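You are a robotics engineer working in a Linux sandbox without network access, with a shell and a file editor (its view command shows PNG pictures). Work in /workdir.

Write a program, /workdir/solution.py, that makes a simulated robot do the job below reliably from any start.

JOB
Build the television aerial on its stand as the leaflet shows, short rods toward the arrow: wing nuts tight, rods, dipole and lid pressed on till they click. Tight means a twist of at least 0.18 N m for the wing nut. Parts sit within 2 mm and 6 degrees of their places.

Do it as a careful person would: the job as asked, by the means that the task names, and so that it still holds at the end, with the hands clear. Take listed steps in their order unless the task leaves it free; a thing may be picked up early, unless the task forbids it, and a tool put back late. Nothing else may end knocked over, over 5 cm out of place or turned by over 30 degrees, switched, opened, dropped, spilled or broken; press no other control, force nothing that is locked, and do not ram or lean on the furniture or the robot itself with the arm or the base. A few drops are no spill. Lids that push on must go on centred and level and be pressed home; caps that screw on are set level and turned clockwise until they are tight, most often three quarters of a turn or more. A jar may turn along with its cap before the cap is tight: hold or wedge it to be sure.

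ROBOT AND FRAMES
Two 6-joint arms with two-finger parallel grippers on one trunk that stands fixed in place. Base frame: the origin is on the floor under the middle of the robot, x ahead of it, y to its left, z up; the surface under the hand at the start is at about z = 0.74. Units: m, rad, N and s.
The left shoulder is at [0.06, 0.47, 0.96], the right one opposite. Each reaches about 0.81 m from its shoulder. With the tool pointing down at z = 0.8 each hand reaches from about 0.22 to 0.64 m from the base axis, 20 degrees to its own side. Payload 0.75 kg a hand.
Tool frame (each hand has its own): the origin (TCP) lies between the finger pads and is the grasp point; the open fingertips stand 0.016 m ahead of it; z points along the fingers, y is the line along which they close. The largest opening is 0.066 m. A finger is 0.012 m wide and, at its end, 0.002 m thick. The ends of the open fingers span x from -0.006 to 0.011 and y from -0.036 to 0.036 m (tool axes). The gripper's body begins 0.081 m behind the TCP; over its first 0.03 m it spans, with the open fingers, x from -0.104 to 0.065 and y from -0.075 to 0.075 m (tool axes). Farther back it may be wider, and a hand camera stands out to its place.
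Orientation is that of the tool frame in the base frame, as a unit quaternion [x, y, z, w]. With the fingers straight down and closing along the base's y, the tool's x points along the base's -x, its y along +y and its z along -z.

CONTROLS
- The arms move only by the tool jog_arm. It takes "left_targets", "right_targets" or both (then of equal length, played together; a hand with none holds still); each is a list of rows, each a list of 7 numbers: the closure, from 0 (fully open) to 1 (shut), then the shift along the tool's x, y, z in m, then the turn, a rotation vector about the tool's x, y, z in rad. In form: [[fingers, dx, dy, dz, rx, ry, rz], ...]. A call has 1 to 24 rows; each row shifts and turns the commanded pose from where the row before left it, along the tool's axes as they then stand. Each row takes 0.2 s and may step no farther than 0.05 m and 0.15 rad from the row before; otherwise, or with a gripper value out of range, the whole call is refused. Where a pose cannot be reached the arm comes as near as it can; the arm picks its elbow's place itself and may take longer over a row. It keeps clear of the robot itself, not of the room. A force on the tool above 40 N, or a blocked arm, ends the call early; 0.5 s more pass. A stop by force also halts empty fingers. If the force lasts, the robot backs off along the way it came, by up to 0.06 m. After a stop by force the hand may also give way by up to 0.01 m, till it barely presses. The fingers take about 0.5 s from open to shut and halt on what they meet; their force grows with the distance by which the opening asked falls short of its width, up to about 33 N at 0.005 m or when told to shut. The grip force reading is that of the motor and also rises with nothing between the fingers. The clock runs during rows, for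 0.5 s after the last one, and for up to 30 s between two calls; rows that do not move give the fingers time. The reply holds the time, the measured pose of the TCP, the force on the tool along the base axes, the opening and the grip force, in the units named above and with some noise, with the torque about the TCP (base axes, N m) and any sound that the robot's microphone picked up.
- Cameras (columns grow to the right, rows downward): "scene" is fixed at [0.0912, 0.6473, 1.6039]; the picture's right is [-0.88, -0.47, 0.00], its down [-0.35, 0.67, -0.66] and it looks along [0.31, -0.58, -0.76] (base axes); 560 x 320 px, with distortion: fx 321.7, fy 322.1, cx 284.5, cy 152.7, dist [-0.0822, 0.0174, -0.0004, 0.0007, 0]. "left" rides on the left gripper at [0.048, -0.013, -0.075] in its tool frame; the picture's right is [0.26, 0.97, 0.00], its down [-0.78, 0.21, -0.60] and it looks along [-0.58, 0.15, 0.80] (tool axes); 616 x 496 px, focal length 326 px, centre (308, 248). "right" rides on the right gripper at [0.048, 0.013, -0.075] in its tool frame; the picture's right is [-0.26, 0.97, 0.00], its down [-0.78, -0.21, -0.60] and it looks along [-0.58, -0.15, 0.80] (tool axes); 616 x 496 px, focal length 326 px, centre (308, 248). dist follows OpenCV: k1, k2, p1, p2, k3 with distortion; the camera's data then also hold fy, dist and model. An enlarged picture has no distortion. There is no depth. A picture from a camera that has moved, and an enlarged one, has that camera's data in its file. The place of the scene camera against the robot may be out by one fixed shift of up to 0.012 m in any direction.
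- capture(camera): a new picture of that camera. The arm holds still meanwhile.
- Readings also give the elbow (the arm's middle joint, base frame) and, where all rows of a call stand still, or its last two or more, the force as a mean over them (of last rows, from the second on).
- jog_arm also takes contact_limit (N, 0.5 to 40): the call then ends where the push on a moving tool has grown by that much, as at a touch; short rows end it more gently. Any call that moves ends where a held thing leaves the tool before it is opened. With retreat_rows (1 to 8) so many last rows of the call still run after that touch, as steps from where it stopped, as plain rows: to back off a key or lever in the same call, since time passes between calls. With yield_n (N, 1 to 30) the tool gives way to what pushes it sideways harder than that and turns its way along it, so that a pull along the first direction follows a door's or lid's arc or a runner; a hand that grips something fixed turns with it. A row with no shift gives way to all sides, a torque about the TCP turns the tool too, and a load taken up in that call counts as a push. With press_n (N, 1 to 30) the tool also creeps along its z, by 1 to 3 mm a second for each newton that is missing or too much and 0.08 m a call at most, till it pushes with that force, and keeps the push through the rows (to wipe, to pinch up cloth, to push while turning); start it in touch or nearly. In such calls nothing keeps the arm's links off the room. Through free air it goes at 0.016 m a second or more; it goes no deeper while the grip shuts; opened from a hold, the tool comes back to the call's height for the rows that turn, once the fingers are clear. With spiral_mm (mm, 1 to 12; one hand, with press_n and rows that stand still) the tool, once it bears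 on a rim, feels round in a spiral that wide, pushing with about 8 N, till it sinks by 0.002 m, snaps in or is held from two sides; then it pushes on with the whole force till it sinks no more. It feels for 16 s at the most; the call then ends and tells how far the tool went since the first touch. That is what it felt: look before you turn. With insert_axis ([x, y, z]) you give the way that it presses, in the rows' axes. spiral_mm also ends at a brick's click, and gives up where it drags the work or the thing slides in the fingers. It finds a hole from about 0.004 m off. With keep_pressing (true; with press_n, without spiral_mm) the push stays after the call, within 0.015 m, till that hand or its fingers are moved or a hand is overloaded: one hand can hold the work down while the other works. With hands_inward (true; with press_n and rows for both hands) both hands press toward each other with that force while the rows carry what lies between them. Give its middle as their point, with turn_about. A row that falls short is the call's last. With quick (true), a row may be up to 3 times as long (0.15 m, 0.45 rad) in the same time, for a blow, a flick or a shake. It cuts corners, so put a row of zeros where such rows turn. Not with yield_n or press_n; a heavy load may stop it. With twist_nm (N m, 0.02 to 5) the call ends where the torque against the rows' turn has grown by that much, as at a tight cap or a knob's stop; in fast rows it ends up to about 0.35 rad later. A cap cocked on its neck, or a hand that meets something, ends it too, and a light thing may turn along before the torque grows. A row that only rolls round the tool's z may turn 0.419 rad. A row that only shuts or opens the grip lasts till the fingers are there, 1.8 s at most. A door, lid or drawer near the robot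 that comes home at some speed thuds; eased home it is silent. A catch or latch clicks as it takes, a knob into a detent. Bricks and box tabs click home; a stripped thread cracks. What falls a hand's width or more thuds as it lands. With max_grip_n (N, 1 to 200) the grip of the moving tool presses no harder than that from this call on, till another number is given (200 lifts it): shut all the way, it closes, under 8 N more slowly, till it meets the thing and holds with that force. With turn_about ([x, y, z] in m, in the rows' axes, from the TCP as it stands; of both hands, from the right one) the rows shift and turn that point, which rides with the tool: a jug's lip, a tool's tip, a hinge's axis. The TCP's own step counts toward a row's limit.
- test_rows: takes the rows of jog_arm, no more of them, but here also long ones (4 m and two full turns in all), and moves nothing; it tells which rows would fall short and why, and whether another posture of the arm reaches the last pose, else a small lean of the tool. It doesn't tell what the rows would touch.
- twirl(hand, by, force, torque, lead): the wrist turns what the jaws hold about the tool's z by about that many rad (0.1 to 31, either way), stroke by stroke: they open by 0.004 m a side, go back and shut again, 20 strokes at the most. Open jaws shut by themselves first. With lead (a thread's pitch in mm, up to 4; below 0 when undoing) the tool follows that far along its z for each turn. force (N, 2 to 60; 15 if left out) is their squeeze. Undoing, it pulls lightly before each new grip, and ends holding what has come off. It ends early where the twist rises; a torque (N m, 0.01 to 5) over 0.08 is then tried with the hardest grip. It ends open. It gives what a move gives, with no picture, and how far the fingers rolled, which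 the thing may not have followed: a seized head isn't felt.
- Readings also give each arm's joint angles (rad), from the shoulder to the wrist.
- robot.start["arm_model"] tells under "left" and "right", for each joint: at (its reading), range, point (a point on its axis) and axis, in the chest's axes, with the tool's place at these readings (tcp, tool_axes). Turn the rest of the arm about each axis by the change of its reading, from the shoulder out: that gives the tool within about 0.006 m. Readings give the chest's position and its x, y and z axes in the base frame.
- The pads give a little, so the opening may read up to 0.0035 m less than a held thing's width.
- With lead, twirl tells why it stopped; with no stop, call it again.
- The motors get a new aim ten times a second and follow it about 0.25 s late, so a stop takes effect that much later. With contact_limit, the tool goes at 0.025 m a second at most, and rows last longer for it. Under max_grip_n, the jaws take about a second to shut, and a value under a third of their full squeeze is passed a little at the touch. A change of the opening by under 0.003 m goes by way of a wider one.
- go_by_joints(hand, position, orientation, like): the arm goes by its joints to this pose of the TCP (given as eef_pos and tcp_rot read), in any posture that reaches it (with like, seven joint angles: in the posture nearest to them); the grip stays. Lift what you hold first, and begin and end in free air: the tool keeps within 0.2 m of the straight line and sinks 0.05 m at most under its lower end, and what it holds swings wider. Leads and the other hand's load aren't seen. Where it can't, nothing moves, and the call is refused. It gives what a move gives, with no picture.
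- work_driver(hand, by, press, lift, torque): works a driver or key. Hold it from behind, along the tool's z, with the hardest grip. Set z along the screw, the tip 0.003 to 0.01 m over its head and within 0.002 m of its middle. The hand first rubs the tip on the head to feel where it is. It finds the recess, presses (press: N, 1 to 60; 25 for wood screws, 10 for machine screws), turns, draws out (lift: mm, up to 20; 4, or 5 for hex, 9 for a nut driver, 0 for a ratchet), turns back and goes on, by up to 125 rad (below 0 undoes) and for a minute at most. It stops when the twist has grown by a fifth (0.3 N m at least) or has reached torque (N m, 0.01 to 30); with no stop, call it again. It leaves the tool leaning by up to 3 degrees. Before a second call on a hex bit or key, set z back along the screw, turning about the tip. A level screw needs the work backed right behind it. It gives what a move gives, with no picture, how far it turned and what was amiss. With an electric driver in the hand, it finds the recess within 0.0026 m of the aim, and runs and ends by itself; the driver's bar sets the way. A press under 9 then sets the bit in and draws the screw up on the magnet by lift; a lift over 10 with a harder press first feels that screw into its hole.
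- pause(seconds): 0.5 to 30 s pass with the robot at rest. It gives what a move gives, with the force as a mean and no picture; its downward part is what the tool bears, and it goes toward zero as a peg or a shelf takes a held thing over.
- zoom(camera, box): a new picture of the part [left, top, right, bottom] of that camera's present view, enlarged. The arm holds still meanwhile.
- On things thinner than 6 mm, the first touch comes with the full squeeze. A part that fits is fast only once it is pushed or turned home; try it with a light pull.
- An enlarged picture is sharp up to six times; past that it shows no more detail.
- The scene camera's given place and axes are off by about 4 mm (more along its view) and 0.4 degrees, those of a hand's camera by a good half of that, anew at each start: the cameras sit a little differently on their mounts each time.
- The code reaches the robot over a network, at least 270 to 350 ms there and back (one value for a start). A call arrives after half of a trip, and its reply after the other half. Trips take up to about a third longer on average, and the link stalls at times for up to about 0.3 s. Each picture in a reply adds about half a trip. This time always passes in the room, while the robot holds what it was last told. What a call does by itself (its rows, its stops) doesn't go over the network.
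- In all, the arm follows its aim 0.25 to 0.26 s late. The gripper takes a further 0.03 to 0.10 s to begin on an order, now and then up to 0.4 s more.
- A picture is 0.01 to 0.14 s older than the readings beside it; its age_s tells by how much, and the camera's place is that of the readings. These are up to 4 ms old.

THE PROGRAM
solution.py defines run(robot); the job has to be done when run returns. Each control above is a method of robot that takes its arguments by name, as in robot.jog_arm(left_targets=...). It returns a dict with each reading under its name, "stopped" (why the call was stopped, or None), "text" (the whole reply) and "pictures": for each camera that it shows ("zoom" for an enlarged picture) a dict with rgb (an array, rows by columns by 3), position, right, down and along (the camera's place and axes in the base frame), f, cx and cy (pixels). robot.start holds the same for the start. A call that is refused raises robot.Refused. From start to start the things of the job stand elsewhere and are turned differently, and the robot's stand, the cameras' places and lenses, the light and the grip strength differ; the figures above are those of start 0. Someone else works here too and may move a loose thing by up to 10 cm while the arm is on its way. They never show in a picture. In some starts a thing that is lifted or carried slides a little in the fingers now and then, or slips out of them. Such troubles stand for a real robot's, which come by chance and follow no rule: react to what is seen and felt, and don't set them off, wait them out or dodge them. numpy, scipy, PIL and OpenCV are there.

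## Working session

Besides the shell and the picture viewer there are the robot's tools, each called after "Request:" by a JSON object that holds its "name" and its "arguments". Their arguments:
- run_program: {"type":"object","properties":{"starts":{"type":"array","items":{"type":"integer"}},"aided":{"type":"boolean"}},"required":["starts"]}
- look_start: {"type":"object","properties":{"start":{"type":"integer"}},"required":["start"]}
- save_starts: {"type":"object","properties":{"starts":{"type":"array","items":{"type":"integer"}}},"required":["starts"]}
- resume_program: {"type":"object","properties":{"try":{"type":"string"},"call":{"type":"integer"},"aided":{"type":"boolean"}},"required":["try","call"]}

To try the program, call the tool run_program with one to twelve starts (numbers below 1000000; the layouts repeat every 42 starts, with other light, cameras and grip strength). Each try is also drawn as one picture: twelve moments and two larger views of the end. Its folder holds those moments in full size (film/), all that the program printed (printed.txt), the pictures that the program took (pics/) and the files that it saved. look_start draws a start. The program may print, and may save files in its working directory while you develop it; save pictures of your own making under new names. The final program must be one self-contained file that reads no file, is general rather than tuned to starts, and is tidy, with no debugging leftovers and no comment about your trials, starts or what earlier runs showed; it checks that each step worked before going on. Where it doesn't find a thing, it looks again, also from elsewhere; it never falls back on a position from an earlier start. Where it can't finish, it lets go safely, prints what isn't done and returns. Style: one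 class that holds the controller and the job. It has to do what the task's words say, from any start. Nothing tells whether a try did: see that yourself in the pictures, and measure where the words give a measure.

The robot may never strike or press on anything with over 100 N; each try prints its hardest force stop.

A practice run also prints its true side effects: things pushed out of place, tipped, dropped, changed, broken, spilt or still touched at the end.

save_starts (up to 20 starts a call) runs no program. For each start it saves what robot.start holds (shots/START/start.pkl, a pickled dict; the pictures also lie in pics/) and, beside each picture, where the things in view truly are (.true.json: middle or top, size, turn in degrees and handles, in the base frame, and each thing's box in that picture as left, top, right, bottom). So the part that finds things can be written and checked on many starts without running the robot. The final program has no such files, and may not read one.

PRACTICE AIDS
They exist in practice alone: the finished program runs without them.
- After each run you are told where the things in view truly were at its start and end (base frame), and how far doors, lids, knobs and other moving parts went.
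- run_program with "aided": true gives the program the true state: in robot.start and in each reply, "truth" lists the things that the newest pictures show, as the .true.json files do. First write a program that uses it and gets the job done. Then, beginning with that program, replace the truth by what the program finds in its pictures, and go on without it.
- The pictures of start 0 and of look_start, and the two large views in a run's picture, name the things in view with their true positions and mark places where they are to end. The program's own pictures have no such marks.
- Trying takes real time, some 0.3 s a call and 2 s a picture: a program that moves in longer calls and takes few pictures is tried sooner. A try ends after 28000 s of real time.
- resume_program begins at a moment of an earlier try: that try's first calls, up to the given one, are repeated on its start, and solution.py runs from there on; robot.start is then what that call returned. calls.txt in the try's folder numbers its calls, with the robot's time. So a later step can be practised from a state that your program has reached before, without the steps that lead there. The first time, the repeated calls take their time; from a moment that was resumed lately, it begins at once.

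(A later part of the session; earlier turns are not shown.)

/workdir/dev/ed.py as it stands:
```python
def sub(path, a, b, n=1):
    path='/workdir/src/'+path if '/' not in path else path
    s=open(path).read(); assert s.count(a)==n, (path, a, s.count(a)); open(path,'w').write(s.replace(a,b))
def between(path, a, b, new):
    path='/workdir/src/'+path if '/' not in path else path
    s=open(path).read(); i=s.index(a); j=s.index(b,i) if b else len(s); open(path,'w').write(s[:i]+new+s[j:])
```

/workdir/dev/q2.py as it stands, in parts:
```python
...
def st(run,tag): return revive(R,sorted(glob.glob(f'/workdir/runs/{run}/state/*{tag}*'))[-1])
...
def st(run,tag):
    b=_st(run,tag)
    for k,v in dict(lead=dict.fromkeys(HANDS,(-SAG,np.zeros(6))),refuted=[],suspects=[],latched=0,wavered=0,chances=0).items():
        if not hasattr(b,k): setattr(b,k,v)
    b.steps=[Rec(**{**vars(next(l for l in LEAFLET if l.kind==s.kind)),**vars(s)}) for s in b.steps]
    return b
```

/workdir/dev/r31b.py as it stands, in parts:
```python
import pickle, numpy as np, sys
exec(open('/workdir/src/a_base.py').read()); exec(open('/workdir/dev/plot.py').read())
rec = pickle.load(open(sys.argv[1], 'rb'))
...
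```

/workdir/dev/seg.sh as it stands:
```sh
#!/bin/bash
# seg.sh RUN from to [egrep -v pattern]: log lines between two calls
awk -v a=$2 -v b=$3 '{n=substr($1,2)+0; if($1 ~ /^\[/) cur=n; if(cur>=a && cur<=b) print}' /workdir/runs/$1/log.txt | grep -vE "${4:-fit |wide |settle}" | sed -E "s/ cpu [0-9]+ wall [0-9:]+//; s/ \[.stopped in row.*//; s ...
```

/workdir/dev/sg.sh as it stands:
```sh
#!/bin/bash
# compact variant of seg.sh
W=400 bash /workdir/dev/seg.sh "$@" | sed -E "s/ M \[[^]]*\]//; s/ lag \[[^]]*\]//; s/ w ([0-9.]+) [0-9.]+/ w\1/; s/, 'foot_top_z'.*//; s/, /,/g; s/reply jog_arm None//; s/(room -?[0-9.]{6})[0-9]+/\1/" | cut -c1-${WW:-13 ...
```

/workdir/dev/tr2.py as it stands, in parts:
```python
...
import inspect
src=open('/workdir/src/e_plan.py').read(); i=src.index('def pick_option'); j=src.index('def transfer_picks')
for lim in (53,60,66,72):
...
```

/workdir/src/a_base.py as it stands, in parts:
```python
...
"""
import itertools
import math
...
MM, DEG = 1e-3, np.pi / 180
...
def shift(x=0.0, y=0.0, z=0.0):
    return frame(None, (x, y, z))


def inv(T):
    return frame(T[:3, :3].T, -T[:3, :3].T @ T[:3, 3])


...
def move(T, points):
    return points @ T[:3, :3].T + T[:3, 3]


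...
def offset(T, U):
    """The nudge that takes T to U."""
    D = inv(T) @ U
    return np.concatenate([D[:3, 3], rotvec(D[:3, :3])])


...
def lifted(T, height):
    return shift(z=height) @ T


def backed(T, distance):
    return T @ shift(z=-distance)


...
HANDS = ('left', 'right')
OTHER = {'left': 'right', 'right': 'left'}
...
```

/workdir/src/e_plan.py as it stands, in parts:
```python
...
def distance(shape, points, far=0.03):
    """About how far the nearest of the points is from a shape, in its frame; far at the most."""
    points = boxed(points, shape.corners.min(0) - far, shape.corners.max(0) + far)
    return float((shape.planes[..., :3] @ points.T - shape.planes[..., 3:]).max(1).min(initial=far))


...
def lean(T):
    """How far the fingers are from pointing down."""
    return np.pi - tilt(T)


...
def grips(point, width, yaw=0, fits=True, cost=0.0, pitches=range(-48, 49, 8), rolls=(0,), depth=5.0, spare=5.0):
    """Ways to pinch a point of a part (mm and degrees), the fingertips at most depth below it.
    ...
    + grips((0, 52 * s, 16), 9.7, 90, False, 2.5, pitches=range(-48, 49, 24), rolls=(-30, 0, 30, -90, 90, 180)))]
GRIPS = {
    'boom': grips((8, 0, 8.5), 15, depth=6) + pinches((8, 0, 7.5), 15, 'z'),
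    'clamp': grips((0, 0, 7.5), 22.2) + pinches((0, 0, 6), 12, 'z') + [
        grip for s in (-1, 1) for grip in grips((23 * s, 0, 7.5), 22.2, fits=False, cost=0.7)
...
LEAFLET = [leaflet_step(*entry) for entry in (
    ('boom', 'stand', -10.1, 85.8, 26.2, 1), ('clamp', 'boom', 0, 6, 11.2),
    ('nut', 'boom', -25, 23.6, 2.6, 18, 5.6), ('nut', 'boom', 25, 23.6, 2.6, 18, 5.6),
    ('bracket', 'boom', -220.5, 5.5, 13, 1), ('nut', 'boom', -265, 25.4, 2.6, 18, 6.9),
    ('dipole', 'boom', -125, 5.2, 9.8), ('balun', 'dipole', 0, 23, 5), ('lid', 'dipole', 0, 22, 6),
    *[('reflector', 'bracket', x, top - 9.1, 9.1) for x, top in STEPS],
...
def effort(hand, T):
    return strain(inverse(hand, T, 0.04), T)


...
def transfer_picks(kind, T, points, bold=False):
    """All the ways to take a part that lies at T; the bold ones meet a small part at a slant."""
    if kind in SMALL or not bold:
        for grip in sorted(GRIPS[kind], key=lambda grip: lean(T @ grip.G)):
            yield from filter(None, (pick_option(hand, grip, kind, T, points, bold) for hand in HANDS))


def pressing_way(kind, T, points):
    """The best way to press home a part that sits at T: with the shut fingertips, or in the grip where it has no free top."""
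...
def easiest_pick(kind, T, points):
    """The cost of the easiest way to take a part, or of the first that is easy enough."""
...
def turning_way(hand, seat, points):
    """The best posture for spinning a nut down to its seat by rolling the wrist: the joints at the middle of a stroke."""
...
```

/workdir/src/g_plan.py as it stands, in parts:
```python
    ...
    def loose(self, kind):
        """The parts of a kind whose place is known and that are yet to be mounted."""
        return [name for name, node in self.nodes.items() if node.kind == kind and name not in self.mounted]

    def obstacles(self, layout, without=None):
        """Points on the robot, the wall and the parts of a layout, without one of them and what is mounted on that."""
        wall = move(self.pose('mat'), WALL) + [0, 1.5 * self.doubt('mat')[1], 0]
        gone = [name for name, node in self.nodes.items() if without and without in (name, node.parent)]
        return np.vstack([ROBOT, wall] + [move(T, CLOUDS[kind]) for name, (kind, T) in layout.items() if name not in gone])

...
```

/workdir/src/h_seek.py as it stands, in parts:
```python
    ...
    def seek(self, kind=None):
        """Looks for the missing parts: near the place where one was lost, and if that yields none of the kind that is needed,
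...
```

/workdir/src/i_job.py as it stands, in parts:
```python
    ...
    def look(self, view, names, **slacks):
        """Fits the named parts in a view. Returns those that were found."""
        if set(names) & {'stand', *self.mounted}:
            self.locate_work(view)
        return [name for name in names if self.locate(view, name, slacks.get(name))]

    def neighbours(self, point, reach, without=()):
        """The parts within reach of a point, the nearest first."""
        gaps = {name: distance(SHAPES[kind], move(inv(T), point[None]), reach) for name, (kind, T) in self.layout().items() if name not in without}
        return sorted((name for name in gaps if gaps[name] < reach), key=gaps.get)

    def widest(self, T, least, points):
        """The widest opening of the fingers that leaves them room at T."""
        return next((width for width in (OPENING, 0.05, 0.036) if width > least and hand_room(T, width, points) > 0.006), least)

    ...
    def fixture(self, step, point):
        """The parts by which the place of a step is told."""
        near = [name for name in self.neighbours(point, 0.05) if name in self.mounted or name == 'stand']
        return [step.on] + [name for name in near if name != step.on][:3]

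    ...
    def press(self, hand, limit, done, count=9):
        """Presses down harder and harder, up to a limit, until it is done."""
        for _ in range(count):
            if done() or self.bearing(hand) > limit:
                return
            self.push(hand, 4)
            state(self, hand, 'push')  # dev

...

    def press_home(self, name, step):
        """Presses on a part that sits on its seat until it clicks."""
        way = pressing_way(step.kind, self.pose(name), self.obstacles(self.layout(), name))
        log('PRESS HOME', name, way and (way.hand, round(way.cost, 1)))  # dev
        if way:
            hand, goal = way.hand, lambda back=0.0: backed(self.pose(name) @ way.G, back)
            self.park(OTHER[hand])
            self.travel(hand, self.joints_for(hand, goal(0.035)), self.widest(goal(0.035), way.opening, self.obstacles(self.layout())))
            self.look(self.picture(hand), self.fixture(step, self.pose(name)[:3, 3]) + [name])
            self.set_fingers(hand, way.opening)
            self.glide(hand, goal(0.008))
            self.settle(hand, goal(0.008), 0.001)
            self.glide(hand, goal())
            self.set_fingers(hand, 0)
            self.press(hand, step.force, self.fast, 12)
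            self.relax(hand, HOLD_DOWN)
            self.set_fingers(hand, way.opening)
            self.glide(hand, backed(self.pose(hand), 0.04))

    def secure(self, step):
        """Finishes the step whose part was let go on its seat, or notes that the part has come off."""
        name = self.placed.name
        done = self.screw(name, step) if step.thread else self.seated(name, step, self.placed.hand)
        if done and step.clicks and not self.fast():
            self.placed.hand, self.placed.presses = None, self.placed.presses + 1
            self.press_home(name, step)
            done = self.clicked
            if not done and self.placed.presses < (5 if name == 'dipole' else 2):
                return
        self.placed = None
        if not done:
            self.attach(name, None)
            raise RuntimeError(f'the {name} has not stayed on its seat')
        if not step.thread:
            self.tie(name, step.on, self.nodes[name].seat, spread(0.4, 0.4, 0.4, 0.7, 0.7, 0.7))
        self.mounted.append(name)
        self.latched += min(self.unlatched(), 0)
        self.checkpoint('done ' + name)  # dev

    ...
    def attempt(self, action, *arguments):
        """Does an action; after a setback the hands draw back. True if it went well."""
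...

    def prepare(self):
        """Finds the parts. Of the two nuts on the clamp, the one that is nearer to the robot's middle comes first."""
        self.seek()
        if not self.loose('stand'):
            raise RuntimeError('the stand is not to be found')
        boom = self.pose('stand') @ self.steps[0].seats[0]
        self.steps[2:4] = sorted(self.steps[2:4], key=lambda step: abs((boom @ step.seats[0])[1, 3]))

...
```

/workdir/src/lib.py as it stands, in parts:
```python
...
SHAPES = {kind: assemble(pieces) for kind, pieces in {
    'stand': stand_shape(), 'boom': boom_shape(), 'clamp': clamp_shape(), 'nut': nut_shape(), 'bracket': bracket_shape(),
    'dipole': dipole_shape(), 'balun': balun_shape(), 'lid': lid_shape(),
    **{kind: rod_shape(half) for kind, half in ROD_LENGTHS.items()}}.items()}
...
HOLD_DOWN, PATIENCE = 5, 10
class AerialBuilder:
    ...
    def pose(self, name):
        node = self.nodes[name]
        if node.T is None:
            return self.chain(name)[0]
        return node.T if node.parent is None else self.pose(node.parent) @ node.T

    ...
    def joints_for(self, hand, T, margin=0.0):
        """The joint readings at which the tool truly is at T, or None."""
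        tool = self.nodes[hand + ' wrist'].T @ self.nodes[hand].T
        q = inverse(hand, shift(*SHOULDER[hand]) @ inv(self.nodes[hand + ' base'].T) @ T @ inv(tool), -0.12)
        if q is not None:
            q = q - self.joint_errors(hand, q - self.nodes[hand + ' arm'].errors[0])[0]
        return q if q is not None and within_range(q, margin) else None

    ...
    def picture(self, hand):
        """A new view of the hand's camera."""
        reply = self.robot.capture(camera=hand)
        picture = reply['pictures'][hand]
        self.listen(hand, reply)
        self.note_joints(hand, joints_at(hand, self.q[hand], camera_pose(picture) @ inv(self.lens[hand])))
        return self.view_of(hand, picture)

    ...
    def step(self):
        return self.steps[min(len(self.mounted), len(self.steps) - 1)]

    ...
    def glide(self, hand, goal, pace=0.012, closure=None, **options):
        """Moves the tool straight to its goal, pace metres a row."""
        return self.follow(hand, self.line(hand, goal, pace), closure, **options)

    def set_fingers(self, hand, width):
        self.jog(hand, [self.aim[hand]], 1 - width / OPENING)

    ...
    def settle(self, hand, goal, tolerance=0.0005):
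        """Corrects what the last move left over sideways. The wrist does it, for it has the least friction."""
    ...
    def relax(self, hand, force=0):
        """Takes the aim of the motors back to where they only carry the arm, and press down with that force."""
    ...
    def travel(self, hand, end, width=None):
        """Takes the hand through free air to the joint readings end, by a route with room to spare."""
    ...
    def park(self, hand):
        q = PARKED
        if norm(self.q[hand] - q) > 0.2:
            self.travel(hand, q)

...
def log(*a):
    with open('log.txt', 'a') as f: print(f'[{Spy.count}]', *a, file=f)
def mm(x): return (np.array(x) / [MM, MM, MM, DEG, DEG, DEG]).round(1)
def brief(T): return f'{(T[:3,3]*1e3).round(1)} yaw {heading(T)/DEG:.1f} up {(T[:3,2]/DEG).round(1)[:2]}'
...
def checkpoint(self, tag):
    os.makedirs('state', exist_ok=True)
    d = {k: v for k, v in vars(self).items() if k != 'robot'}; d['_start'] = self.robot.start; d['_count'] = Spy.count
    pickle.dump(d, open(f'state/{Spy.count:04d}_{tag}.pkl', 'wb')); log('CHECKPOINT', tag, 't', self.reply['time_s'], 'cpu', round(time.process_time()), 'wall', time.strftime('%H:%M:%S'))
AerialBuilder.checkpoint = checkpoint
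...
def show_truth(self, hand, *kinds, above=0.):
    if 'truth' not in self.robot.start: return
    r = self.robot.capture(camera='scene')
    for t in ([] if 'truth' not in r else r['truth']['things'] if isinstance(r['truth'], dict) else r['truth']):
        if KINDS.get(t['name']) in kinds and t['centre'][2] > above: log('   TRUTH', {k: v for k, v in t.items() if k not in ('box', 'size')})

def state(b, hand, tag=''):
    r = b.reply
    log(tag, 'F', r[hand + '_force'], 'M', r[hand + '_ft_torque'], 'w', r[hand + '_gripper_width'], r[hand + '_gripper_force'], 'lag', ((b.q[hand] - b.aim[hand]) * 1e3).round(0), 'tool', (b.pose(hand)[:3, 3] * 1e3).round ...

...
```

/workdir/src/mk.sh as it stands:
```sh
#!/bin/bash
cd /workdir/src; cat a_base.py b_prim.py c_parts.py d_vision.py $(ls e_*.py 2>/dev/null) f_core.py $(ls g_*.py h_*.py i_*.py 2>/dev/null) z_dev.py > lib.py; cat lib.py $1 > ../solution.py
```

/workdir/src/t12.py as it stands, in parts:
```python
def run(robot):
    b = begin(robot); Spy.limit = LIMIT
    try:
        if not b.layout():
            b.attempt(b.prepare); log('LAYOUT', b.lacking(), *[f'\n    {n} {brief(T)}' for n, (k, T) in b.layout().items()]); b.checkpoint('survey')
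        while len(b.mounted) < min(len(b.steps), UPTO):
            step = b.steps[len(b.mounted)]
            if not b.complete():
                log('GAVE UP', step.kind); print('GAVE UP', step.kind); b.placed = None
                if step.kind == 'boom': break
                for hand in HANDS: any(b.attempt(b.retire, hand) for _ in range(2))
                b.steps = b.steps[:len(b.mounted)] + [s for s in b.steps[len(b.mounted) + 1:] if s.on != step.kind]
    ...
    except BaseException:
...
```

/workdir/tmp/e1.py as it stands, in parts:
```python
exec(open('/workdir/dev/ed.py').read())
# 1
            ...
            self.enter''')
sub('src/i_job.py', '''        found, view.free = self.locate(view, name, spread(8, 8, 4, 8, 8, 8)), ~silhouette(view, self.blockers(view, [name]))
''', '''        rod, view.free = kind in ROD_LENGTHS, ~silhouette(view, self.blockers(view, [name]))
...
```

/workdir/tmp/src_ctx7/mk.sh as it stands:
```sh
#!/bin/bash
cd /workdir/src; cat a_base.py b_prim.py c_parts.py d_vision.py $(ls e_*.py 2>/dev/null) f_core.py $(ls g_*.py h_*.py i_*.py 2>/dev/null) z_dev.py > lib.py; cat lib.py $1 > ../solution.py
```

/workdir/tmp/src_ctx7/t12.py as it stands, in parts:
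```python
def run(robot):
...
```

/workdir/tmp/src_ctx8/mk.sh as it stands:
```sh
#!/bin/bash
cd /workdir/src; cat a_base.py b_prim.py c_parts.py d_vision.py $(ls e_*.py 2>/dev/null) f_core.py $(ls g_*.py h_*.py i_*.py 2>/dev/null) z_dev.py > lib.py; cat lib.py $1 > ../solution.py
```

View /workdir/tmp/a.png

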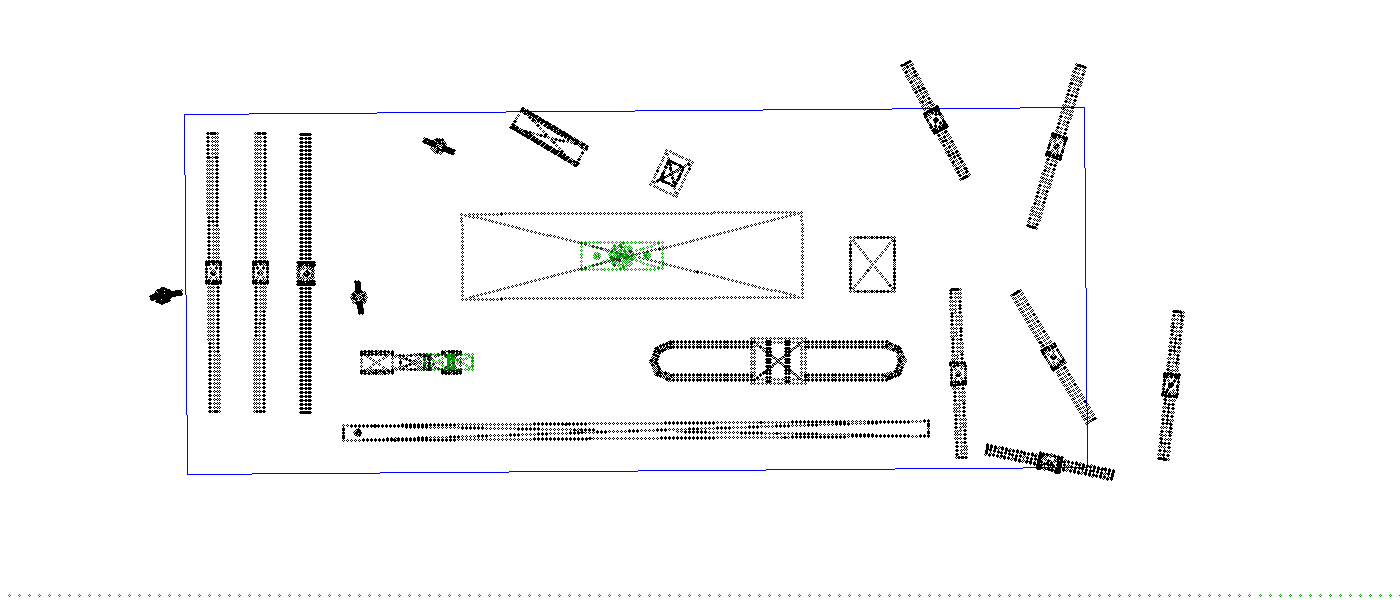

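```bash
cd /workdir && for r in 036 037 038; do for d in runs/${r}_start*; do echo -n "$d "; grep CHECKPOINT $d/log.txt | sed -n '1p;$p' | sed 's/CHECKPOINT//' | tr '\n' ' '; echo; done; done
```

```text
runs/036_start0 [34]  survey t 114.7 cpu 57 wall 03:30:10 [608]  done bracket t 1651.6 cpu 402 wall 04:05:01 
runs/036_start1 [117]  survey t 404.5 cpu 157 wall 03:37:49 [597]  done bracket t 1454.7 cpu 351 wall 04:02:47 
runs/036_start10 [121]  survey t 458.3 cpu 180 wall 03:39:03 [1060]  hover reflector 3 t 2439.4 cpu 655 wall 04:26:28 
runs/036_start12 [39]  survey t 142.4 cpu 79 wall 03:31:54 [1171]  hover yellow 2 t 2482.4 cpu 583 wall 04:27:52 
runs/036_start14 [34]  survey t 118.0 cpu 75 wall 03:31:09 [564]  hover boom t 1010.8 cpu 234 wall 03:53:34 
runs/036_start15 [47]  survey t 161.1 cpu 67 wall 03:32:08 [805]  done balun t 1935.8 cpu 380 wall 04:10:47 
runs/036_start17 [34]  survey t 118.0 cpu 54 wall 03:28:47 [1267]  done green 1 t 2265.4 cpu 361 wall 04:21:40 
runs/036_start19 [39]  survey t 133.9 cpu 70 wall 03:31:47 [1059]  hover red 1 t 2048.6 cpu 328 wall 04:16:41 
runs/036_start2 [30]  survey t 77.8 cpu 54 wall 03:29:24 [1425]  hover reflector 3 t 2365.7 cpu 370 wall 04:28:29 
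runs/036_start5 [43]  survey t 143.3 cpu 68 wall 03:30:04 [372]  done nut 3 t 817.3 cpu 174 wall 03:46:38 
runs/036_start7 [34]  survey t 121.7 cpu 60 wall 03:30:19 [1197]  done green 1 t 2498.3 cpu 446 wall 04:23:42 
runs/036_start9 [43]  survey t 143.1 cpu 68 wall 03:30:44 [1408]  hover red 1 t 2348.8 cpu 363 wall 04:25:05 
runs/037_start0 [47]  survey t 157.6 cpu 96 wall 05:17:35 [1304]  done nut 1 t 2977.6 cpu 409 wall 06:20:37 
runs/037_start1 [133]  survey t 470.5 cpu 206 wall 05:28:52 [1302]  done reflector 1 t 2877.2 cpu 641 wall 06:27:01 
runs/037_start10 [126]  survey t 472.7 cpu 175 wall 05:27:14 [1080]  set nut 2 t 2955.9 cpu 857 wall 06:25:58 
runs/037_start12 [39]  survey t 144.6 cpu 108 wall 05:19:18 [1450]  hover reflector 2 t 3066.8 cpu 798 wall 06:39:10 
runs/037_start14 [37]  survey t 126.0 cpu 111 wall 05:19:21 [1463]  done green 1 t 2773.9 cpu 546 wall 06:29:22 
runs/037_start15 [96]  survey t 309.8 cpu 116 wall 05:22:04 [1576]  hover green 2 t 3056.6 cpu 508 wall 06:30:18 
runs/037_start17 [29]  survey t 76.2 cpu 53 wall 05:13:13 [1198]  done green 2 t 2216.4 cpu 416 wall 06:14:52 
runs/037_start19 [38]  survey t 132.3 cpu 85 wall 05:16:11 [1253]  done green 1 t 2500.7 cpu 456 wall 06:18:53 
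runs/037_start2 [30]  survey t 78.5 cpu 63 wall 05:14:24 [1733]  hover red 1 t 3019.2 cpu 545 wall 06:32:52 
runs/037_start5 [49]  survey t 167.7 cpu 90 wall 05:18:39 [1398]  done green 1 t 2633.6 cpu 497 wall 06:24:12 
runs/037_start7 [39]  survey t 136.7 cpu 89 wall 05:16:53 [1333]  done green 2 t 2491.1 cpu 435 wall 06:19:37 
runs/037_start9 [38]  survey t 133.1 cpu 75 wall 05:16:27 [1689]  hover green 1 t 2919.3 cpu 492 wall 06:30:27 
runs/038_start0 [51]  survey t 175.5 cpu 102 wall 07:49:56 [1764]  done green 2 t 3641.5 cpu 585 wall 09:04:39 
runs/038_start1 [130]  survey t 447.4 cpu 198 wall 07:56:57 [1658]  hover bracket t 3785.6 cpu 532 wall 09:00:42 
runs/038_start10 [35]  survey t 126.4 cpu 85 wall 07:47:06 [1359]  set balun t 3067.7 cpu 604 wall 08:52:21 
runs/038_start12 [41]  survey t 154.7 cpu 95 wall 07:48:47 [1292]  done green 1 t 2806.0 cpu 557 wall 08:49:14 
runs/038_start15 [54]  survey t 190.4 cpu 108 wall 07:49:16 [756]  done reflector 1 t 1600.5 cpu 305 wall 08:22:31 
runs/038_start2 [39]  survey t 131.8 cpu 87 wall 07:48:32 [1730]  done green 2 t 2963.3 cpu 531 wall 08:58:58 
runs/038_start20 [40]  survey t 138.7 cpu 85 wall 07:47:22 [1067]  done green 2 t 2182.2 cpu 446 wall 08:39:01 
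runs/038_start21 [39]  survey t 136.2 cpu 83 wall 07:48:10 [1352]  done green 1 t 2824.6 cpu 525 wall 08:51:02 
runs/038_start22 [39]  survey t 136.1 cpu 89 wall 07:48:42 [2011]  hover reflector 2 t 3788.2 cpu 506 wall 09:06:54 
runs/038_start6 [29]  survey t 75.8 cpu 62 wall 07:44:23 [1264]  done green 1 t 2320.4 cpu 406 wall 08:42:38 
runs/038_start8 [30]  survey t 79.9 cpu 71 wall 07:46:55 [1142]  done green 1 t 2413.8 cpu 436 wall 08:41:03 
runs/038_start9 [38]  survey t 132.2 cpu 78 wall 07:47:35 [1203]  done green 1 t 2275.9 cpu 405 wall 08:38:04 
```

```bash
cd /workdir && cat > tmp/e2.py <<'EOF'
exec(open('/workdir/dev/ed.py').read())
sub('src/e_plan.py', '''GRIPS = {
''', '''GRIPS = {
    'stand': grips((-10.1, 0, 82.8), 26.6, fits=False),
''')
between('src/i_job.py', '    def press_home(self, name, step):', '    def secure(', '''    @contextlib.contextmanager
    def touching(self, name, way, others, force):
        """Brings the hand to a part and shuts the fingers; afterwards they let go of it, pressing down with that force."""
        hand, goal = way.hand, lambda back=0.0: backed(self.pose(name) @ way.G, back)
        self.park(OTHER[hand])
        self.travel(hand, self.joints_for(hand, goal(0.035)), self.widest(goal(0.035), way.opening, self.obstacles(self.layout())))
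        self.look(self.picture(hand), others + [name])
        self.set_fingers(hand, way.opening)
        self.glide(hand, goal(0.008))
        self.settle(hand, goal(0.008), 0.001)
        self.glide(hand, goal())
        self.set_fingers(hand, 0)
        try:
            yield hand
        finally:
            self.relax(hand, force)
            self.set_fingers(hand, way.opening)
            self.glide(hand, backed(self.pose(hand), 0.04))

    def press_home(self, name, step):
        """Presses on a part that sits on its seat until it clicks."""
        way = pressing_way(step.kind, self.pose(name), self.obstacles(self.layout(), name))
        log('PRESS HOME', name, way and (way.hand, round(way.cost, 1)))  # dev
        if way:
            with self.touching(name, way, self.fixture(step, self.pose(name)[:3, 3]), HOLD_DOWN) as hand:
                self.press(hand, step.force, self.fast, 12)

''')
between('src/i_job.py', '    def prepare(self):', '        boom = self.pose', '''    def slide_stand(self, by):
        """Takes the stand by its head and slides it that far along its length."""
        T = self.pose('stand')
        way = min(transfer_picks('stand', T @ shift(by), self.obstacles(self.layout(), 'stand')),
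                  key=lambda way: way.cost + effort(way.hand, T @ way.G))
        with self.touching('stand', way, [], 0) as hand:
            start, self.shifted = self.pose(hand), True
            self.glide(hand, shift(*by * T[:3, 0]) @ start, 0.004)
            state(self, hand, f'slid {mm(offset(start, self.pose(hand)))}')  # dev
            self.glide(hand, shift(*(by - T[:3, 0] @ (self.pose(hand) - start)[:3, 3]) * T[:3, 0]) @ self.pose(hand), 0.004)
            state(self, hand, f'slid {mm(offset(start, self.pose(hand)))}'); show_truth(self, hand, 'stand')  # dev
            self.nodes['stand'].T = shift(*(self.pose(hand) - start)[:2, 3]) @ self.pose('stand')

    def prepare(self):
        """Finds the parts and makes room. Of the two nuts on the clamp, the one that is nearer to the robot's middle comes first."""
        self.seek()
        if not self.loose('stand'):
            raise RuntimeError('the stand is not to be found')
        by = self.room_to_make()
        log('SLIDE', by)  # dev
        if by:
            self.attempt(self.slide_stand, by)
''')
open('src/g_plan.py','a').write('''
    def room_to_make(self):
        """How far to slide the stand along its length: not at all, unless its post bars the way to a part."""
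        layout, T = self.layout(), self.pose('stand')
        hardship = lambda name, by: min(easiest_pick(*layout[name], self.obstacles({'stand': ('stand', T @ shift(by))})), 30)
        near, points = self.neighbours(T[:3, 3], 0.15, ['stand']), self.obstacles(layout, 'stand')
        if all(hardship(name, 0) < 15 for name in near):
            return 0
        free = [by for by in (0.036, -0.036, 0.02, -0.02) if distance(SHAPES['stand'], move(inv(T @ shift(by)), points)) > 0.002]
        return min([0] + free, key=lambda by: sum(hardship(name, by) for name in near) + 5 * bool(by))
''')
sub('src/a_base.py','import itertools','import contextlib\nimport itertools')
EOF
python3 tmp/e2.py; head -30 src/a_base.py; ./src/mk.sh t12.py; cat > dev/tr3.py <<'EOF'
exec(open('/workdir/dev/plan.py').read())
for run in ('038_start8','038_start0','038_start1','038_start10','038_start22','038_start21','038_start12','038_start20','038_start6'):
    b=st(run,'survey'); t=time.time(); by=b.room_to_make(); T=b.pose('stand')
    print(run,by,round(time.time()-t,1),brief(T),end=' ')
    for d in (0,0.036,-0.036):
        L={'stand':('stand',T@shift(d))}; L['boom']=('boom',L['stand'][1]@LEAFLET[0].seats[0]); L['clamp']=('clamp',L['boom'][1]@LEAFLET[1].seats[0])
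        r=[]
        for s in LEAFLET[2:4]:
            seat=(L['boom'][1]@lifted(s.seats[0],-s.thread))[:3,3]
            w=min(filter(None,[turning_way(h,seat,b.obstacles(L)) for h in HANDS]),key=lambda w:w.cost); r.append((w.hand[0],round(lean(w.T)/DEG)))
        print(r,end=' ')
    print()
    if by:
        way = min(transfer_picks('stand', T @ shift(by), b.obstacles(b.layout(), 'stand')), key=lambda way: way.cost + effort(way.hand, T @ way.G)); print(way.hand,way.cost,lean(T@way.G)/DEG,way.opening)
EOF
cd tmp && python3 ../dev/tr3.py
```

```text
"""Builds the television aerial on its stand, in the order of the leaflet.

The parts are found in the hand cameras' pictures by fitting their edges. One Kalman filter keeps the poses of all
parts together with the errors of both arms, so that each picture also tells where the hand truly is.
"""
import contextlib
import itertools
import math
import re
from types import SimpleNamespace as Rec

import cv2
import numpy as np
from scipy.spatial import cKDTree
from scipy.spatial.transform import Rotation

# ---------------------------------------------------------------- frames
MM, DEG = 1e-3, np.pi / 180
UP = np.array([0.0, 0.0, 1.0])
DOWN = np.diag([-1.0, 1.0, -1.0])


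def rx(a):
    c, s = math.cos(a), math.sin(a)
    return np.array([[1, 0, 0], [0, c, -s], [0, s, c]])


def ry(a):
    c, s = math.cos(a), math.sin(a)
    return np.array([[c, 0, s], [0, 1, 0], [-s, 0, c]])
038_start8 -0.036 6.3 [514.1  67.8 747.2] yaw -89.7 up [0.1 0. ] [('l', 10), ('l', 15)] [('l', 15), ('l', 25)] [('l', 5), ('l', 10)] 
left 0.21656658994400302 16.014965445374862 0.040600000000000004
038_start0 0 0.8 [515.3 -29.1 748. ] yaw -91.0 up [-0.2  0.2] [('l', 25), ('r', 20)] [('r', 20), ('r', 10)] [('l', 20), ('r', 25)] 
038_start1 0 0.5 [511.5  14.8 747.8] yaw -90.3 up [-0.1 -0.1] [('l', 15), ('r', 25)] [('l', 25), ('r', 20)] [('l', 10), ('l', 20)] 
038_start10 0 0.7 [504.9  16.2 748.1] yaw -90.3 up [-0. -0.] [('l', 15), ('l', 25)] [('l', 20), ('r', 20)] [('l', 10), ('l', 20)] 
038_start22 -0.036 3.0 [518.9 -30.4 748.3] yaw -89.6 up [-0.4 -0. ] [('l', 25), ('r', 20)] [('r', 20), ('r', 10)] [('l', 20), ('r', 25)] 
right 2.2180085042806787 40.047189110110224 0.040600000000000004
038_start21 0 0.0 [510.5 118.7 746.9] yaw -89.9 up [-0.2 -0.1] [('l', 5), ('l', 10)] [('l', 5), ('l', 15)] [('l', 0), ('l', 5)] 
038_start12 0 0.0 [443.5  40.7 747.3] yaw 92.8 up [ 0.  -0.1] [('l', 15), ('l', 5)] [('l', 5), ('l', 0)] [('r', 10), ('l', 10)] 
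038_start20 0 0.4 [457.7  96.3 747.3] yaw -89.6 up [-0.3 -0. ] [('l', 0), ('l', 5)] [('l', 5), ('l', 10)] [('l', 0), ('l', 0)] 
038_start6 0 0.5 [501.9  73.5 748.3] yaw -90.7 up [-0.7 -0.3] [('l', 5), ('l', 15)] [('l', 10), ('l', 20)] [('l', 5), ('l', 10)] 
```

```bash
cd /workdir && sed -i 's/^LIMIT, UPTO, PATIENCE = .*/LIMIT, UPTO, PATIENCE = 1250, 4, 3/' src/t12.py && ./src/mk.sh t12.py && python3 dev/lint.py | tail -5
```

```text
unused globals ['from_truth', 'json', 'sys']
double []
unknown attrs {'trace_fit', 'checkpoint', 'dump_views'} clash set() unused {'__init__', 'build', 'end'}
```

Request:
{"name": "run_program", "arguments": {"starts": [0,8,10,22], "aided": true}}

```text
start 0: the program ran to its end; ended at 1251 s after 579 calls; force stops 0; side effects: none; picture: runs/040_start0/film.png
truly, at the start (base frame, m): aerial stand middle [0.506, -0.027, 0.803], turned -91.0 degrees; aerial boom middle [0.331, -0.027, 0.761], turned -91.0 degrees; boom clamp middle [0.596, -0.014, 0.753], turned 66.0 degrees; reflector bracket middle [0.404, 0.19, 0.793], turned -91.0 degrees; balun board middle [0.422, -0.401, 0.757], turned 11.0 degrees; wing nut middle [0.638, 0.113, 0.756], turned -73.0 degrees; wing nut middle [0.574, 0.254, 0.756], turned 33.0 degrees; wing nut middle [0.391, 0.447, 0.747], turned -179.0 degrees; folded dipole middle [0.399, -0.17, 0.761], turned -1.0 degrees; dipole lid middle [0.567, -0.281, 0.759], turned -44.0 degrees; reflector rod middle [0.497, 0.393, 0.758], turned -91.0 degrees; reflector rod middle [0.497, 0.346, 0.758], turned -91.0 degrees; reflector rod middle [0.496, 0.299, 0.758], turned -91.0 degrees; long director rod middle [0.382, -0.351, 0.758], turned -91.0 degrees; long director rod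 middle [0.643, -0.527, 0.751], turned -8.0 degrees; medium director rod middle [0.521, -0.531, 0.751], turned -25.0 degrees
truly, at the end (base frame, m): aerial stand middle [0.513, -0.029, 0.803], turned -92.0 degrees; aerial boom middle [0.514, -0.031, 0.846], turned -92.0 degrees; boom clamp middle [0.514, -0.018, 0.844], turned 88.0 degrees; reflector bracket middle [0.404, 0.19, 0.793], turned -91.0 degrees; balun board middle [0.422, -0.401, 0.757], turned 11.0 degrees; wing nut middle [0.515, 0.006, 0.859], turned -140.0 degrees; wing nut middle [0.574, 0.254, 0.756], turned 33.0 degrees; wing nut middle [0.391, 0.447, 0.747], turned -179.0 degrees; folded dipole middle [0.399, -0.17, 0.761], turned -1.0 degrees; dipole lid middle [0.567, -0.281, 0.759], turned -44.0 degrees; reflector rod middle [0.497, 0.393, 0.758], turned -91.0 degrees; reflector rod middle [0.497, 0.346, 0.758], turned -91.0 degrees; reflector rod middle [0.496, 0.299, 0.758], turned -91.0 degrees; long director rod middle [0.382, -0.351, 0.758], turned -91.0 degrees; long director rod middle [0.643, -0.527, 0.751], turned -8.0 degrees; medium director rod middle [0.521, -0.531, 0.751], turned -25.0 degrees
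imit')
                                       ^^^^^^^^^^^^^^^^^^^^^^^^^^^^^^
SystemExit: time limit
 2

start 8: the program ran to its end; ended at 633 s after 306 calls; force stops 0; side effects: none; picture: runs/040_start8/film.png
truly, at the start (base frame, m): aerial stand middle [0.51, 0.065, 0.803], turned -90.0 degrees; aerial boom middle [0.335, 0.063, 0.761], turned -90.0 degrees; boom clamp middle [0.629, 0.149, 0.753], turned -119.0 degrees; reflector bracket middle [0.405, 0.28, 0.793], turned -90.0 degrees; balun board middle [0.592, 0.025, 0.757], turned -115.0 degrees; wing nut middle [0.473, 0.533, 0.749], turned -77.0 degrees; wing nut middle [0.621, 0.258, 0.756], turned 67.0 degrees; folded dipole middle [0.405, -0.08, 0.761], turned 0.0 degrees; dipole lid middle [0.5, -0.175, 0.759], turned -90.0 degrees; reflector rod middle [0.495, 0.485, 0.758], turned -90.0 degrees; reflector rod middle [0.495, 0.438, 0.758], turned -90.0 degrees; reflector rod middle [0.495, 0.391, 0.758], turned -90.0 degrees; long director rod middle [0.39, -0.261, 0.758], turned -90.0 degrees; long director rod middle [0.617, -0.36, 0.758], turned 73.0 degrees; medium director rod middle [0.376, -0.472, 0.751], turned -93.0 degrees; medium director rod middle [0.406, -0.355, 0.758], turned -60.0 degrees
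truly, at the end (base frame, m): aerial stand middle [0.51, 0.064, 0.803], turned -90.0 degrees; aerial boom middle [0.51, 0.061, 0.846], turned -90.0 degrees; boom clamp middle [0.51, 0.073, 0.844], turned -90.0 degrees; reflector bracket middle [0.405, 0.28, 0.793], turned -90.0 degrees; balun board middle [0.592, 0.025, 0.757], turned -115.0 degrees; wing nut middle [0.621, 0.258, 0.756], turned 67.0 degrees; wing nut middle [0.51, 0.099, 0.859], turned -136.0 degrees; folded dipole middle [0.405, -0.08, 0.761], turned 0.0 degrees; dipole lid middle [0.5, -0.175, 0.759], turned -90.0 degrees; reflector rod middle [0.495, 0.485, 0.758], turned -90.0 degrees; reflector rod middle [0.495, 0.438, 0.758], turned -90.0 degrees; reflector rod middle [0.495, 0.391, 0.758], turned -90.0 degrees; long director rod middle [0.39, -0.261, 0.758], turned -90.0 degrees; long director rod middle [0.617, -0.36, 0.758], turned 73.0 degrees; medium director rod middle [0.376, -0.472, 0.751], turned -93.0 degrees; medium director rod middle [0.406, -0.355, 0.758], turned -60.0 degrees
mounted 4 t 632.8

start 10: the program ran to its end; ended at 1250 s after 594 calls; force stops 0; side effects: none; picture: runs/040_start10/film.png
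truly, at the start (base frame, m): aerial stand middle [0.51, 0.015, 0.803], turned -90.0 degrees; aerial boom middle [0.335, 0.013, 0.761], turned -90.0 degrees; boom clamp middle [0.584, 0.083, 0.753], turned -89.0 degrees; reflector bracket middle [0.405, 0.23, 0.793], turned -90.0 degrees; balun board middle [0.566, -0.299, 0.757], turned -155.0 degrees; wing nut middle [0.286, 0.152, 0.752], turned 177.0 degrees; wing nut middle [0.276, 0.06, 0.747], turned -96.0 degrees; wing nut middle [0.613, 0.187, 0.756], turned 95.0 degrees; folded dipole middle [0.405, -0.13, 0.761], turned 0.0 degrees; dipole lid middle [0.474, -0.201, 0.759], turned -176.0 degrees; reflector rod middle [0.495, 0.435, 0.758], turned -90.0 degrees; reflector rod middle [0.495, 0.388, 0.758], turned -90.0 degrees; reflector rod middle [0.495, 0.341, 0.758], turned -90.0 degrees; long director rod middle [0.39, -0.311, 0.758], turned -90.0 degrees; long director rod middle [0.474, -0.393, 0.758], turned -91.0 degrees; medium director rod middle [0.39, -0.358, 0.758], turned -90.0 degrees
truly, at the end (base frame, m): aerial stand middle [0.517, 0.009, 0.803], turned -90.0 degrees; aerial boom middle [0.516, 0.006, 0.846], turned -90.0 degrees; boom clamp middle [0.516, 0.018, 0.844], turned -90.0 degrees; reflector bracket middle [0.405, 0.23, 0.793], turned -90.0 degrees; balun board middle [0.566, -0.299, 0.757], turned -155.0 degrees; wing nut middle [0.517, -0.006, 0.859], turned -88.0 degrees; wing nut middle [0.613, 0.187, 0.756], turned 95.0 degrees; folded dipole middle [0.405, -0.13, 0.761], turned 0.0 degrees; dipole lid middle [0.474, -0.201, 0.759], turned -176.0 degrees; reflector rod middle [0.495, 0.435, 0.758], turned -90.0 degrees; reflector rod middle [0.495, 0.388, 0.758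], turned -90.0 degrees; reflector rod middle [0.495, 0.341, 0.758], turned -90.0 degrees; long director rod middle [0.39, -0.311, 0.758], turned -90.0 degrees; long director rod middle [0.474, -0.393, 0.758], turned -91.0 degrees; medium director rod middle [0.39, -0.358, 0.758], turned -90.0 degrees; medium director rod middle [0.578, -0.361, 0.758], turned 90.0 degrees
imit')
                                       ^^^^^^^^^^^^^^^^^^^^^^^^^^^^^^
SystemExit: time limit
 2

start 22: the program ran to its end; ended at 1253 s after 584 calls; force stops 0; side effects: none; picture: runs/040_start22/film.png
truly, at the start (base frame, m): aerial stand middle [0.51, -0.035, 0.803], turned -90.0 degrees; aerial boom middle [0.335, -0.037, 0.761], turned -90.0 degrees; boom clamp middle [0.404, 0.061, 0.753], turned 30.0 degrees; reflector bracket middle [0.405, 0.181, 0.793], turned -90.0 degrees; balun board middle [0.486, -0.252, 0.757], turned -137.0 degrees; wing nut middle [0.581, 0.047, 0.756], turned 75.0 degrees; wing nut middle [0.422, -0.013, 0.756], turned -55.0 degrees; wing nut middle [0.608, -0.041, 0.756], turned 110.0 degrees; folded dipole middle [0.405, -0.18, 0.761], turned 0.0 degrees; dipole lid middle [0.464, -0.526, 0.752], turned -5.0 degrees; reflector rod middle [0.437, 0.434, 0.751], turned -93.0 degrees; reflector rod middle [0.572, 0.352, 0.758], turned 91.0 degrees; reflector rod middle [0.495, 0.291, 0.758], turned -90.0 degrees; long director rod middle [0.39, -0.361, 0.758], turned -90.0 degrees; long director rod middle [0.625, -0.5, 0.747], turned 103.0 degrees; medium director rod middle [0.438, -0.398, 0.758], turned 95.0 degrees
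truly, at the end (base frame, m): aerial stand middle [0.553, 0.033, 0.803], turned -92.0 degrees; aerial boom middle [0.553, 0.031, 0.846], turned -92.0 degrees; boom clamp middle [0.554, 0.042, 0.844], turned -92.0 degrees; reflector bracket middle [0.405, 0.181, 0.793], turned -90.0 degrees; balun board middle [0.486, -0.252, 0.757], turned -137.0 degrees; wing nut middle [0.552, 0.018, 0.859], turned -1.0 degrees; folded dipole middle [0.405, -0.18, 0.761], turned 0.0 degrees; dipole lid middle [0.464, -0.526, 0.752], turned -5.0 degrees; reflector rod middle [0.437, 0.434, 0.751], turned -93.0 degrees; reflector rod middle [0.572, 0.352, 0.758], turned 91.0 degrees; reflector rod middle [0.495, 0.291, 0.758], turned -90.0 degrees; long director rod middle [0.39, -0.361, 0.758], turned -90.0 degrees; long director rod middle [0.625, -0.5, 0.747], turned 103.0 degrees; medium director rod middle [0.438, -0.398, 0.758], turned 95.0 degrees; medium director rod middle [0.601, -0.394, 0.758], turned 106.0 degrees; short director rod middle [0.552, -0.354, 0.758], turned 90.0 degrees
imit')
                                       ^^^^^^^^^^^^^^^^^^^^^^^^^^^^^^
SystemExit: time limit
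 2
```

```bash
cd /workdir; for s in 0 8 10 22; do echo "== $s"; grep -hE "SETBACK|GAVE|SLIDE|slid|SCREW|^\[[0-9]+\] NUT|TRUTH.*stand" runs/040_start$s/log.txt | grep -v "TRUTH" | cut -c1-170 | head -16; done
```

```text
== 0
[46] SLIDE 0
[71] SETBACK RuntimeError('the clamp has turned in the fingers') 
[298] SCREW nut 2 left cost 3.3 room 3.7 lean 25
[300] NUT nut 2 5.4 False
[326] NUT nut 2 1.7 False
[342] NUT nut 2 1.0 False
[358] NUT nut 2 0.2 False
[372] NUT nut 2 -0.2 False
[388] NUT nut 2 -1.1 False
[506] NUT nut 2 -0.8 False
[558] SETBACK RuntimeError('the nut 2 does not get tight') 
[558] SCREW nut 2 left cost 3.4 room 4.0 lean 25
[560] NUT nut 2 -1.1 False
== 8
[30] SLIDE 0
[160] SCREW nut 3 left cost 1.7 room 3.5 lean 15
[162] NUT nut 3 6.3 False
[204] NUT nut 3 -0.9 True
[262] SCREW nut 1 left cost 0.6 room 2.4 lean 10
[264] NUT nut 1 4.1 False
[303] NUT nut 1 -1.1 True
== 10
[48] SLIDE 0
[293] SCREW nut 2 left cost 3.5 room 3.5 lean 25
[295] NUT nut 2 4.1 False
[311] NUT nut 2 3.2 False
[335] NUT nut 2 0.4 False
[351] NUT nut 2 -0.2 False
[365] NUT nut 2 -0.8 False
[380] NUT nut 2 -0.9 False
[392] NUT nut 2 -0.5 False
[404] SETBACK RuntimeError('the nut 2 does not get tight') 
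[404] SCREW nut 2 left cost 3.5 room 3.5 lean 25
[406] NUT nut 2 -1.2 False
[418] NUT nut 2 -1.8 False
[433] NUT nut 2 -1.6 False
[445] NUT nut 2 -1.6 False
[457] NUT nut 2 -1.6 False
== 22
[33] SLIDE -0.036
[42] slid [16.1 11.4 13.2 -0.6 -0.5  0.6] F [-16.3, -21.2, 5.1] M [0.18, -0.11, -0.14] w 0.0259 33.2 lag [-29.  -6.   5. -11.  13.  -9.] tool [534.1 -13.5 837.1]
[43] slid [25.5 14.7 21.1 -1.  -0.6  0.9] F [-15.5, -22.9, 5.5] M [0.19, -0.17, -0.16] w 0.0259 32.7 lag [-35.  -7.   5. -15.  11.  -7.] tool [537.3  -1.3 837. ]
[106] SETBACK RuntimeError('the fingers have missed the nut 3') 
[295] SCREW nut 3 right cost 3.6 room 5.0 lean 25
[297] NUT nut 3 6.1 False
[311] NUT nut 3 5.7 False
[341] NUT nut 3 1.2 False
[360] NUT nut 3 -0.6 False
[375] NUT nut 3 -0.4 False
[387] NUT nut 3 0.4 False
[446] NUT nut 3 -0.9 False
[501] SETBACK RuntimeError('the nut 3 does not get tight') 
[501] SCREW nut 3 right cost 4.7 room 4.7 lean 30
[503] NUT nut 3 -0.7 False
[557] NUT nut 3 -0.3 False
```

```bash
cd /workdir && n=$(grep -m1 SCREW runs/040_start10/log.txt | sed 's/\[\([0-9]*\)\].*/\1/'); WW=200 bash dev/sg.sh 040_start10 $n $((n+62)) "fit|wide|settle|travel" | sed 's/ F \[/ F[/; s/  */ /g' | head -70
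```

```text
[293] CHECKPOINT set nut 2 t 509.8
[293] SCREW nut 2 left cost 3.5 room 3.5 lean 25
[295] NUT nut 2 4.1 False
[296] TRUTH {'aerial stand',[0.511,0.014,0.803],-90.0,0
[296] TRUTH {'wing nut',[0.511,-0.001,0.865],-62.0,0
[296] TRUTH {'wing nut',[0.613,0.187,0.756],95.0,0
[302] stroke 0 twist 0.01 off [-1. -1.1 2.2 0.7 -0.4 0.] F[1.8,-0.9,4.1] w0.023 tool [504.5 6.2 877.9]
[303] back off [-1.6 1.4 2.6 -1.3 -0.2 -0.] F[1.4,-0.6,2.2] w0.0415 tool [509.1 12.9 875.8]
[304] stroke 1 twist 0.10 off [-4.2 1.3 1.2 0.7 -0.2 0.] F[-4.3,1.1,2.2] w0.0239 tool [503.3 2.9 880.]
[305] back off [-2.2 1.8 3.3 -1.4 -0.9 -0.] F[-5.2,5.3,-1.0] w0.0419 tool [509. 13.3 874.8]
[306] stroke 2 twist 0.08 off [-7.8 5.2 -1.7 0.3 -0.6 0.] F[-2.5,-0.8,0.7] w0.0229 tool [502. -1. 884.4]
[307] relaxed F[-1.8,2.0,0.2] w0.023 tool [502.6 -1.5 886.6]
[311] NUT nut 2 3.2 False
[312] TRUTH {'aerial stand',[0.511,0.014,0.803],-90.0,0
[312] TRUTH {'wing nut',[0.511,-0.001,0.864],-67.0,0
[312] TRUTH {'wing nut',[0.613,0.187,0.756],95.0,0
[318] stroke 0 twist 0.02 off [-0.8 -1.7 1.4 0.8 -0.4 0.] F[1.4,-1.9,1.9] w0.0232 tool [504. 7.1 878.3]
[319] back off [-1.9 1.4 2. -1.1 -0.3 -0.] F[-0.6,-0.5,1.2] w0.0421 tool [508.9 13.4 876.1]
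[320] stroke 1 twist 0.13 off [-2.7 2.1 -1.9 0.7 -0.3 0.] F[-2.4,1.2,8.3] w0.0277 tool [504. 4.4 883.]
[321] back off [0.4 -0.2 0.2 -0.9 -0.4 -0.] F[-2.9,2.5,-0.6] w0.0414 tool [509.2 11.7 878.9]
[322] stroke 2 twist 0.03 off [-3.3 1.1 -0. 0.7 -0.1 0.] F[-5.6,2.0,0.2] w0.0233 tool [503.4 3.9 880.9]
[323] back off [-0.8 0.8 0.5 -1.3 -0.7 -0.] F[-5.0,5.1,0.1] w0.0422 tool [508.7 12.8 878.]
[324] stroke 3 twist 0.04 off [-5.5 3.3 -1.7 0.4 -0.4 0.] F[-5.4,1.9,0.2] w0.0232 tool [502.6 1.7 883.5]
[325] back off [0.1 -2. -0.6 -0.7 -0.4 -0.] F[2.4,-1.0,0.7] w0.0421 tool [510.7 11.8 880.1]
[326] stroke 4 twist 0.07 off [-4.8 1.9 -0.3 0.7 -0.2 0.] F[-3.1,0.0,0.8] w0.0227 tool [502.5 2.6 881.6]
[327] back off [-1.1 1.4 2.5 -1.3 -0.6 -0.] F[-0.7,2.0,0.3] w0.0422 tool [508.5 12.5 875.9]
[328] stroke 5 twist 0.06 off [-6.2 3. -2.2 0.8 -0.4 0.] F[-4.0,0.5,1.6] w0.0231 tool [501.7 1.7 883.8]
[329] back off [-1. -0.9 -1.5 -1.4 -0.8 -0.] F[-7.0,6.8,-0.2] w0.0421 tool [509.9 13.4 880.3]
[330] stroke 6 twist 0.06 off [-7.7 2.9 -0.4 0.6 -0.5 0.] F[-1.1,-2.1,1.3] w0.0227 tool [500.8 0.2 882.3]
[331] relaxed F[-1.2,1.6,1.3] w0.0225 tool [501.8 -1.3 886.]
[335] NUT nut 2 0.4 False
[336] TRUTH {'aerial stand',[0.511,0.014,0.803],-90.0,0
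[336] TRUTH {'wing nut',[0.511,-0.001,0.861],-62.0,0
[336] TRUTH {'wing nut',[0.613,0.187,0.756],95.0,0
[342] stroke 0 twist 0.03 off [-0.1 -2.4 3.9 0.7 -0.2 0.] F[4.7,-1.6,2.8] w0.0226 tool [504.1 6.9 875.6]
[343] back off [-2.6 2.3 4.8 -1.1 -0.2 -0.] F[1.3,-0.9,1.7] w0.0418 tool [508.3 13.2 873.1]
[344] stroke 1 twist 0.01 off [-3.7 1.8 -0.2 0.6 0.1 0.] F[1.3,-1.4,0.4] w0.0228 tool [502.9 3.3 881.3]
[345] back off [-0.1 1.1 1. -1.1 -0.7 -0.] F[-5.4,4.5,-0.5] w0.0415 tool [507.8 12. 877.6]
[346] stroke 2 twist 0.09 off [-6.9 4.3 -1.7 0.4 -0.5 0.] F[-6.5,1.8,1.1] w0.0228 tool [501.5 0.2 883.9]
[347] relaxed F[-7.0,6.5,-0.8] w0.0228 tool [502.4 -0.4 887.5]
[351] NUT nut 2 -0.2 False
[352] TRUTH {'aerial stand',[0.511,0.014,0.803],-90.0,0
[352] TRUTH {'wing nut',[0.511,-0.001,0.861],118.0,0
[352] TRUTH {'wing nut',[0.613,0.187,0.756],95.0,0
```

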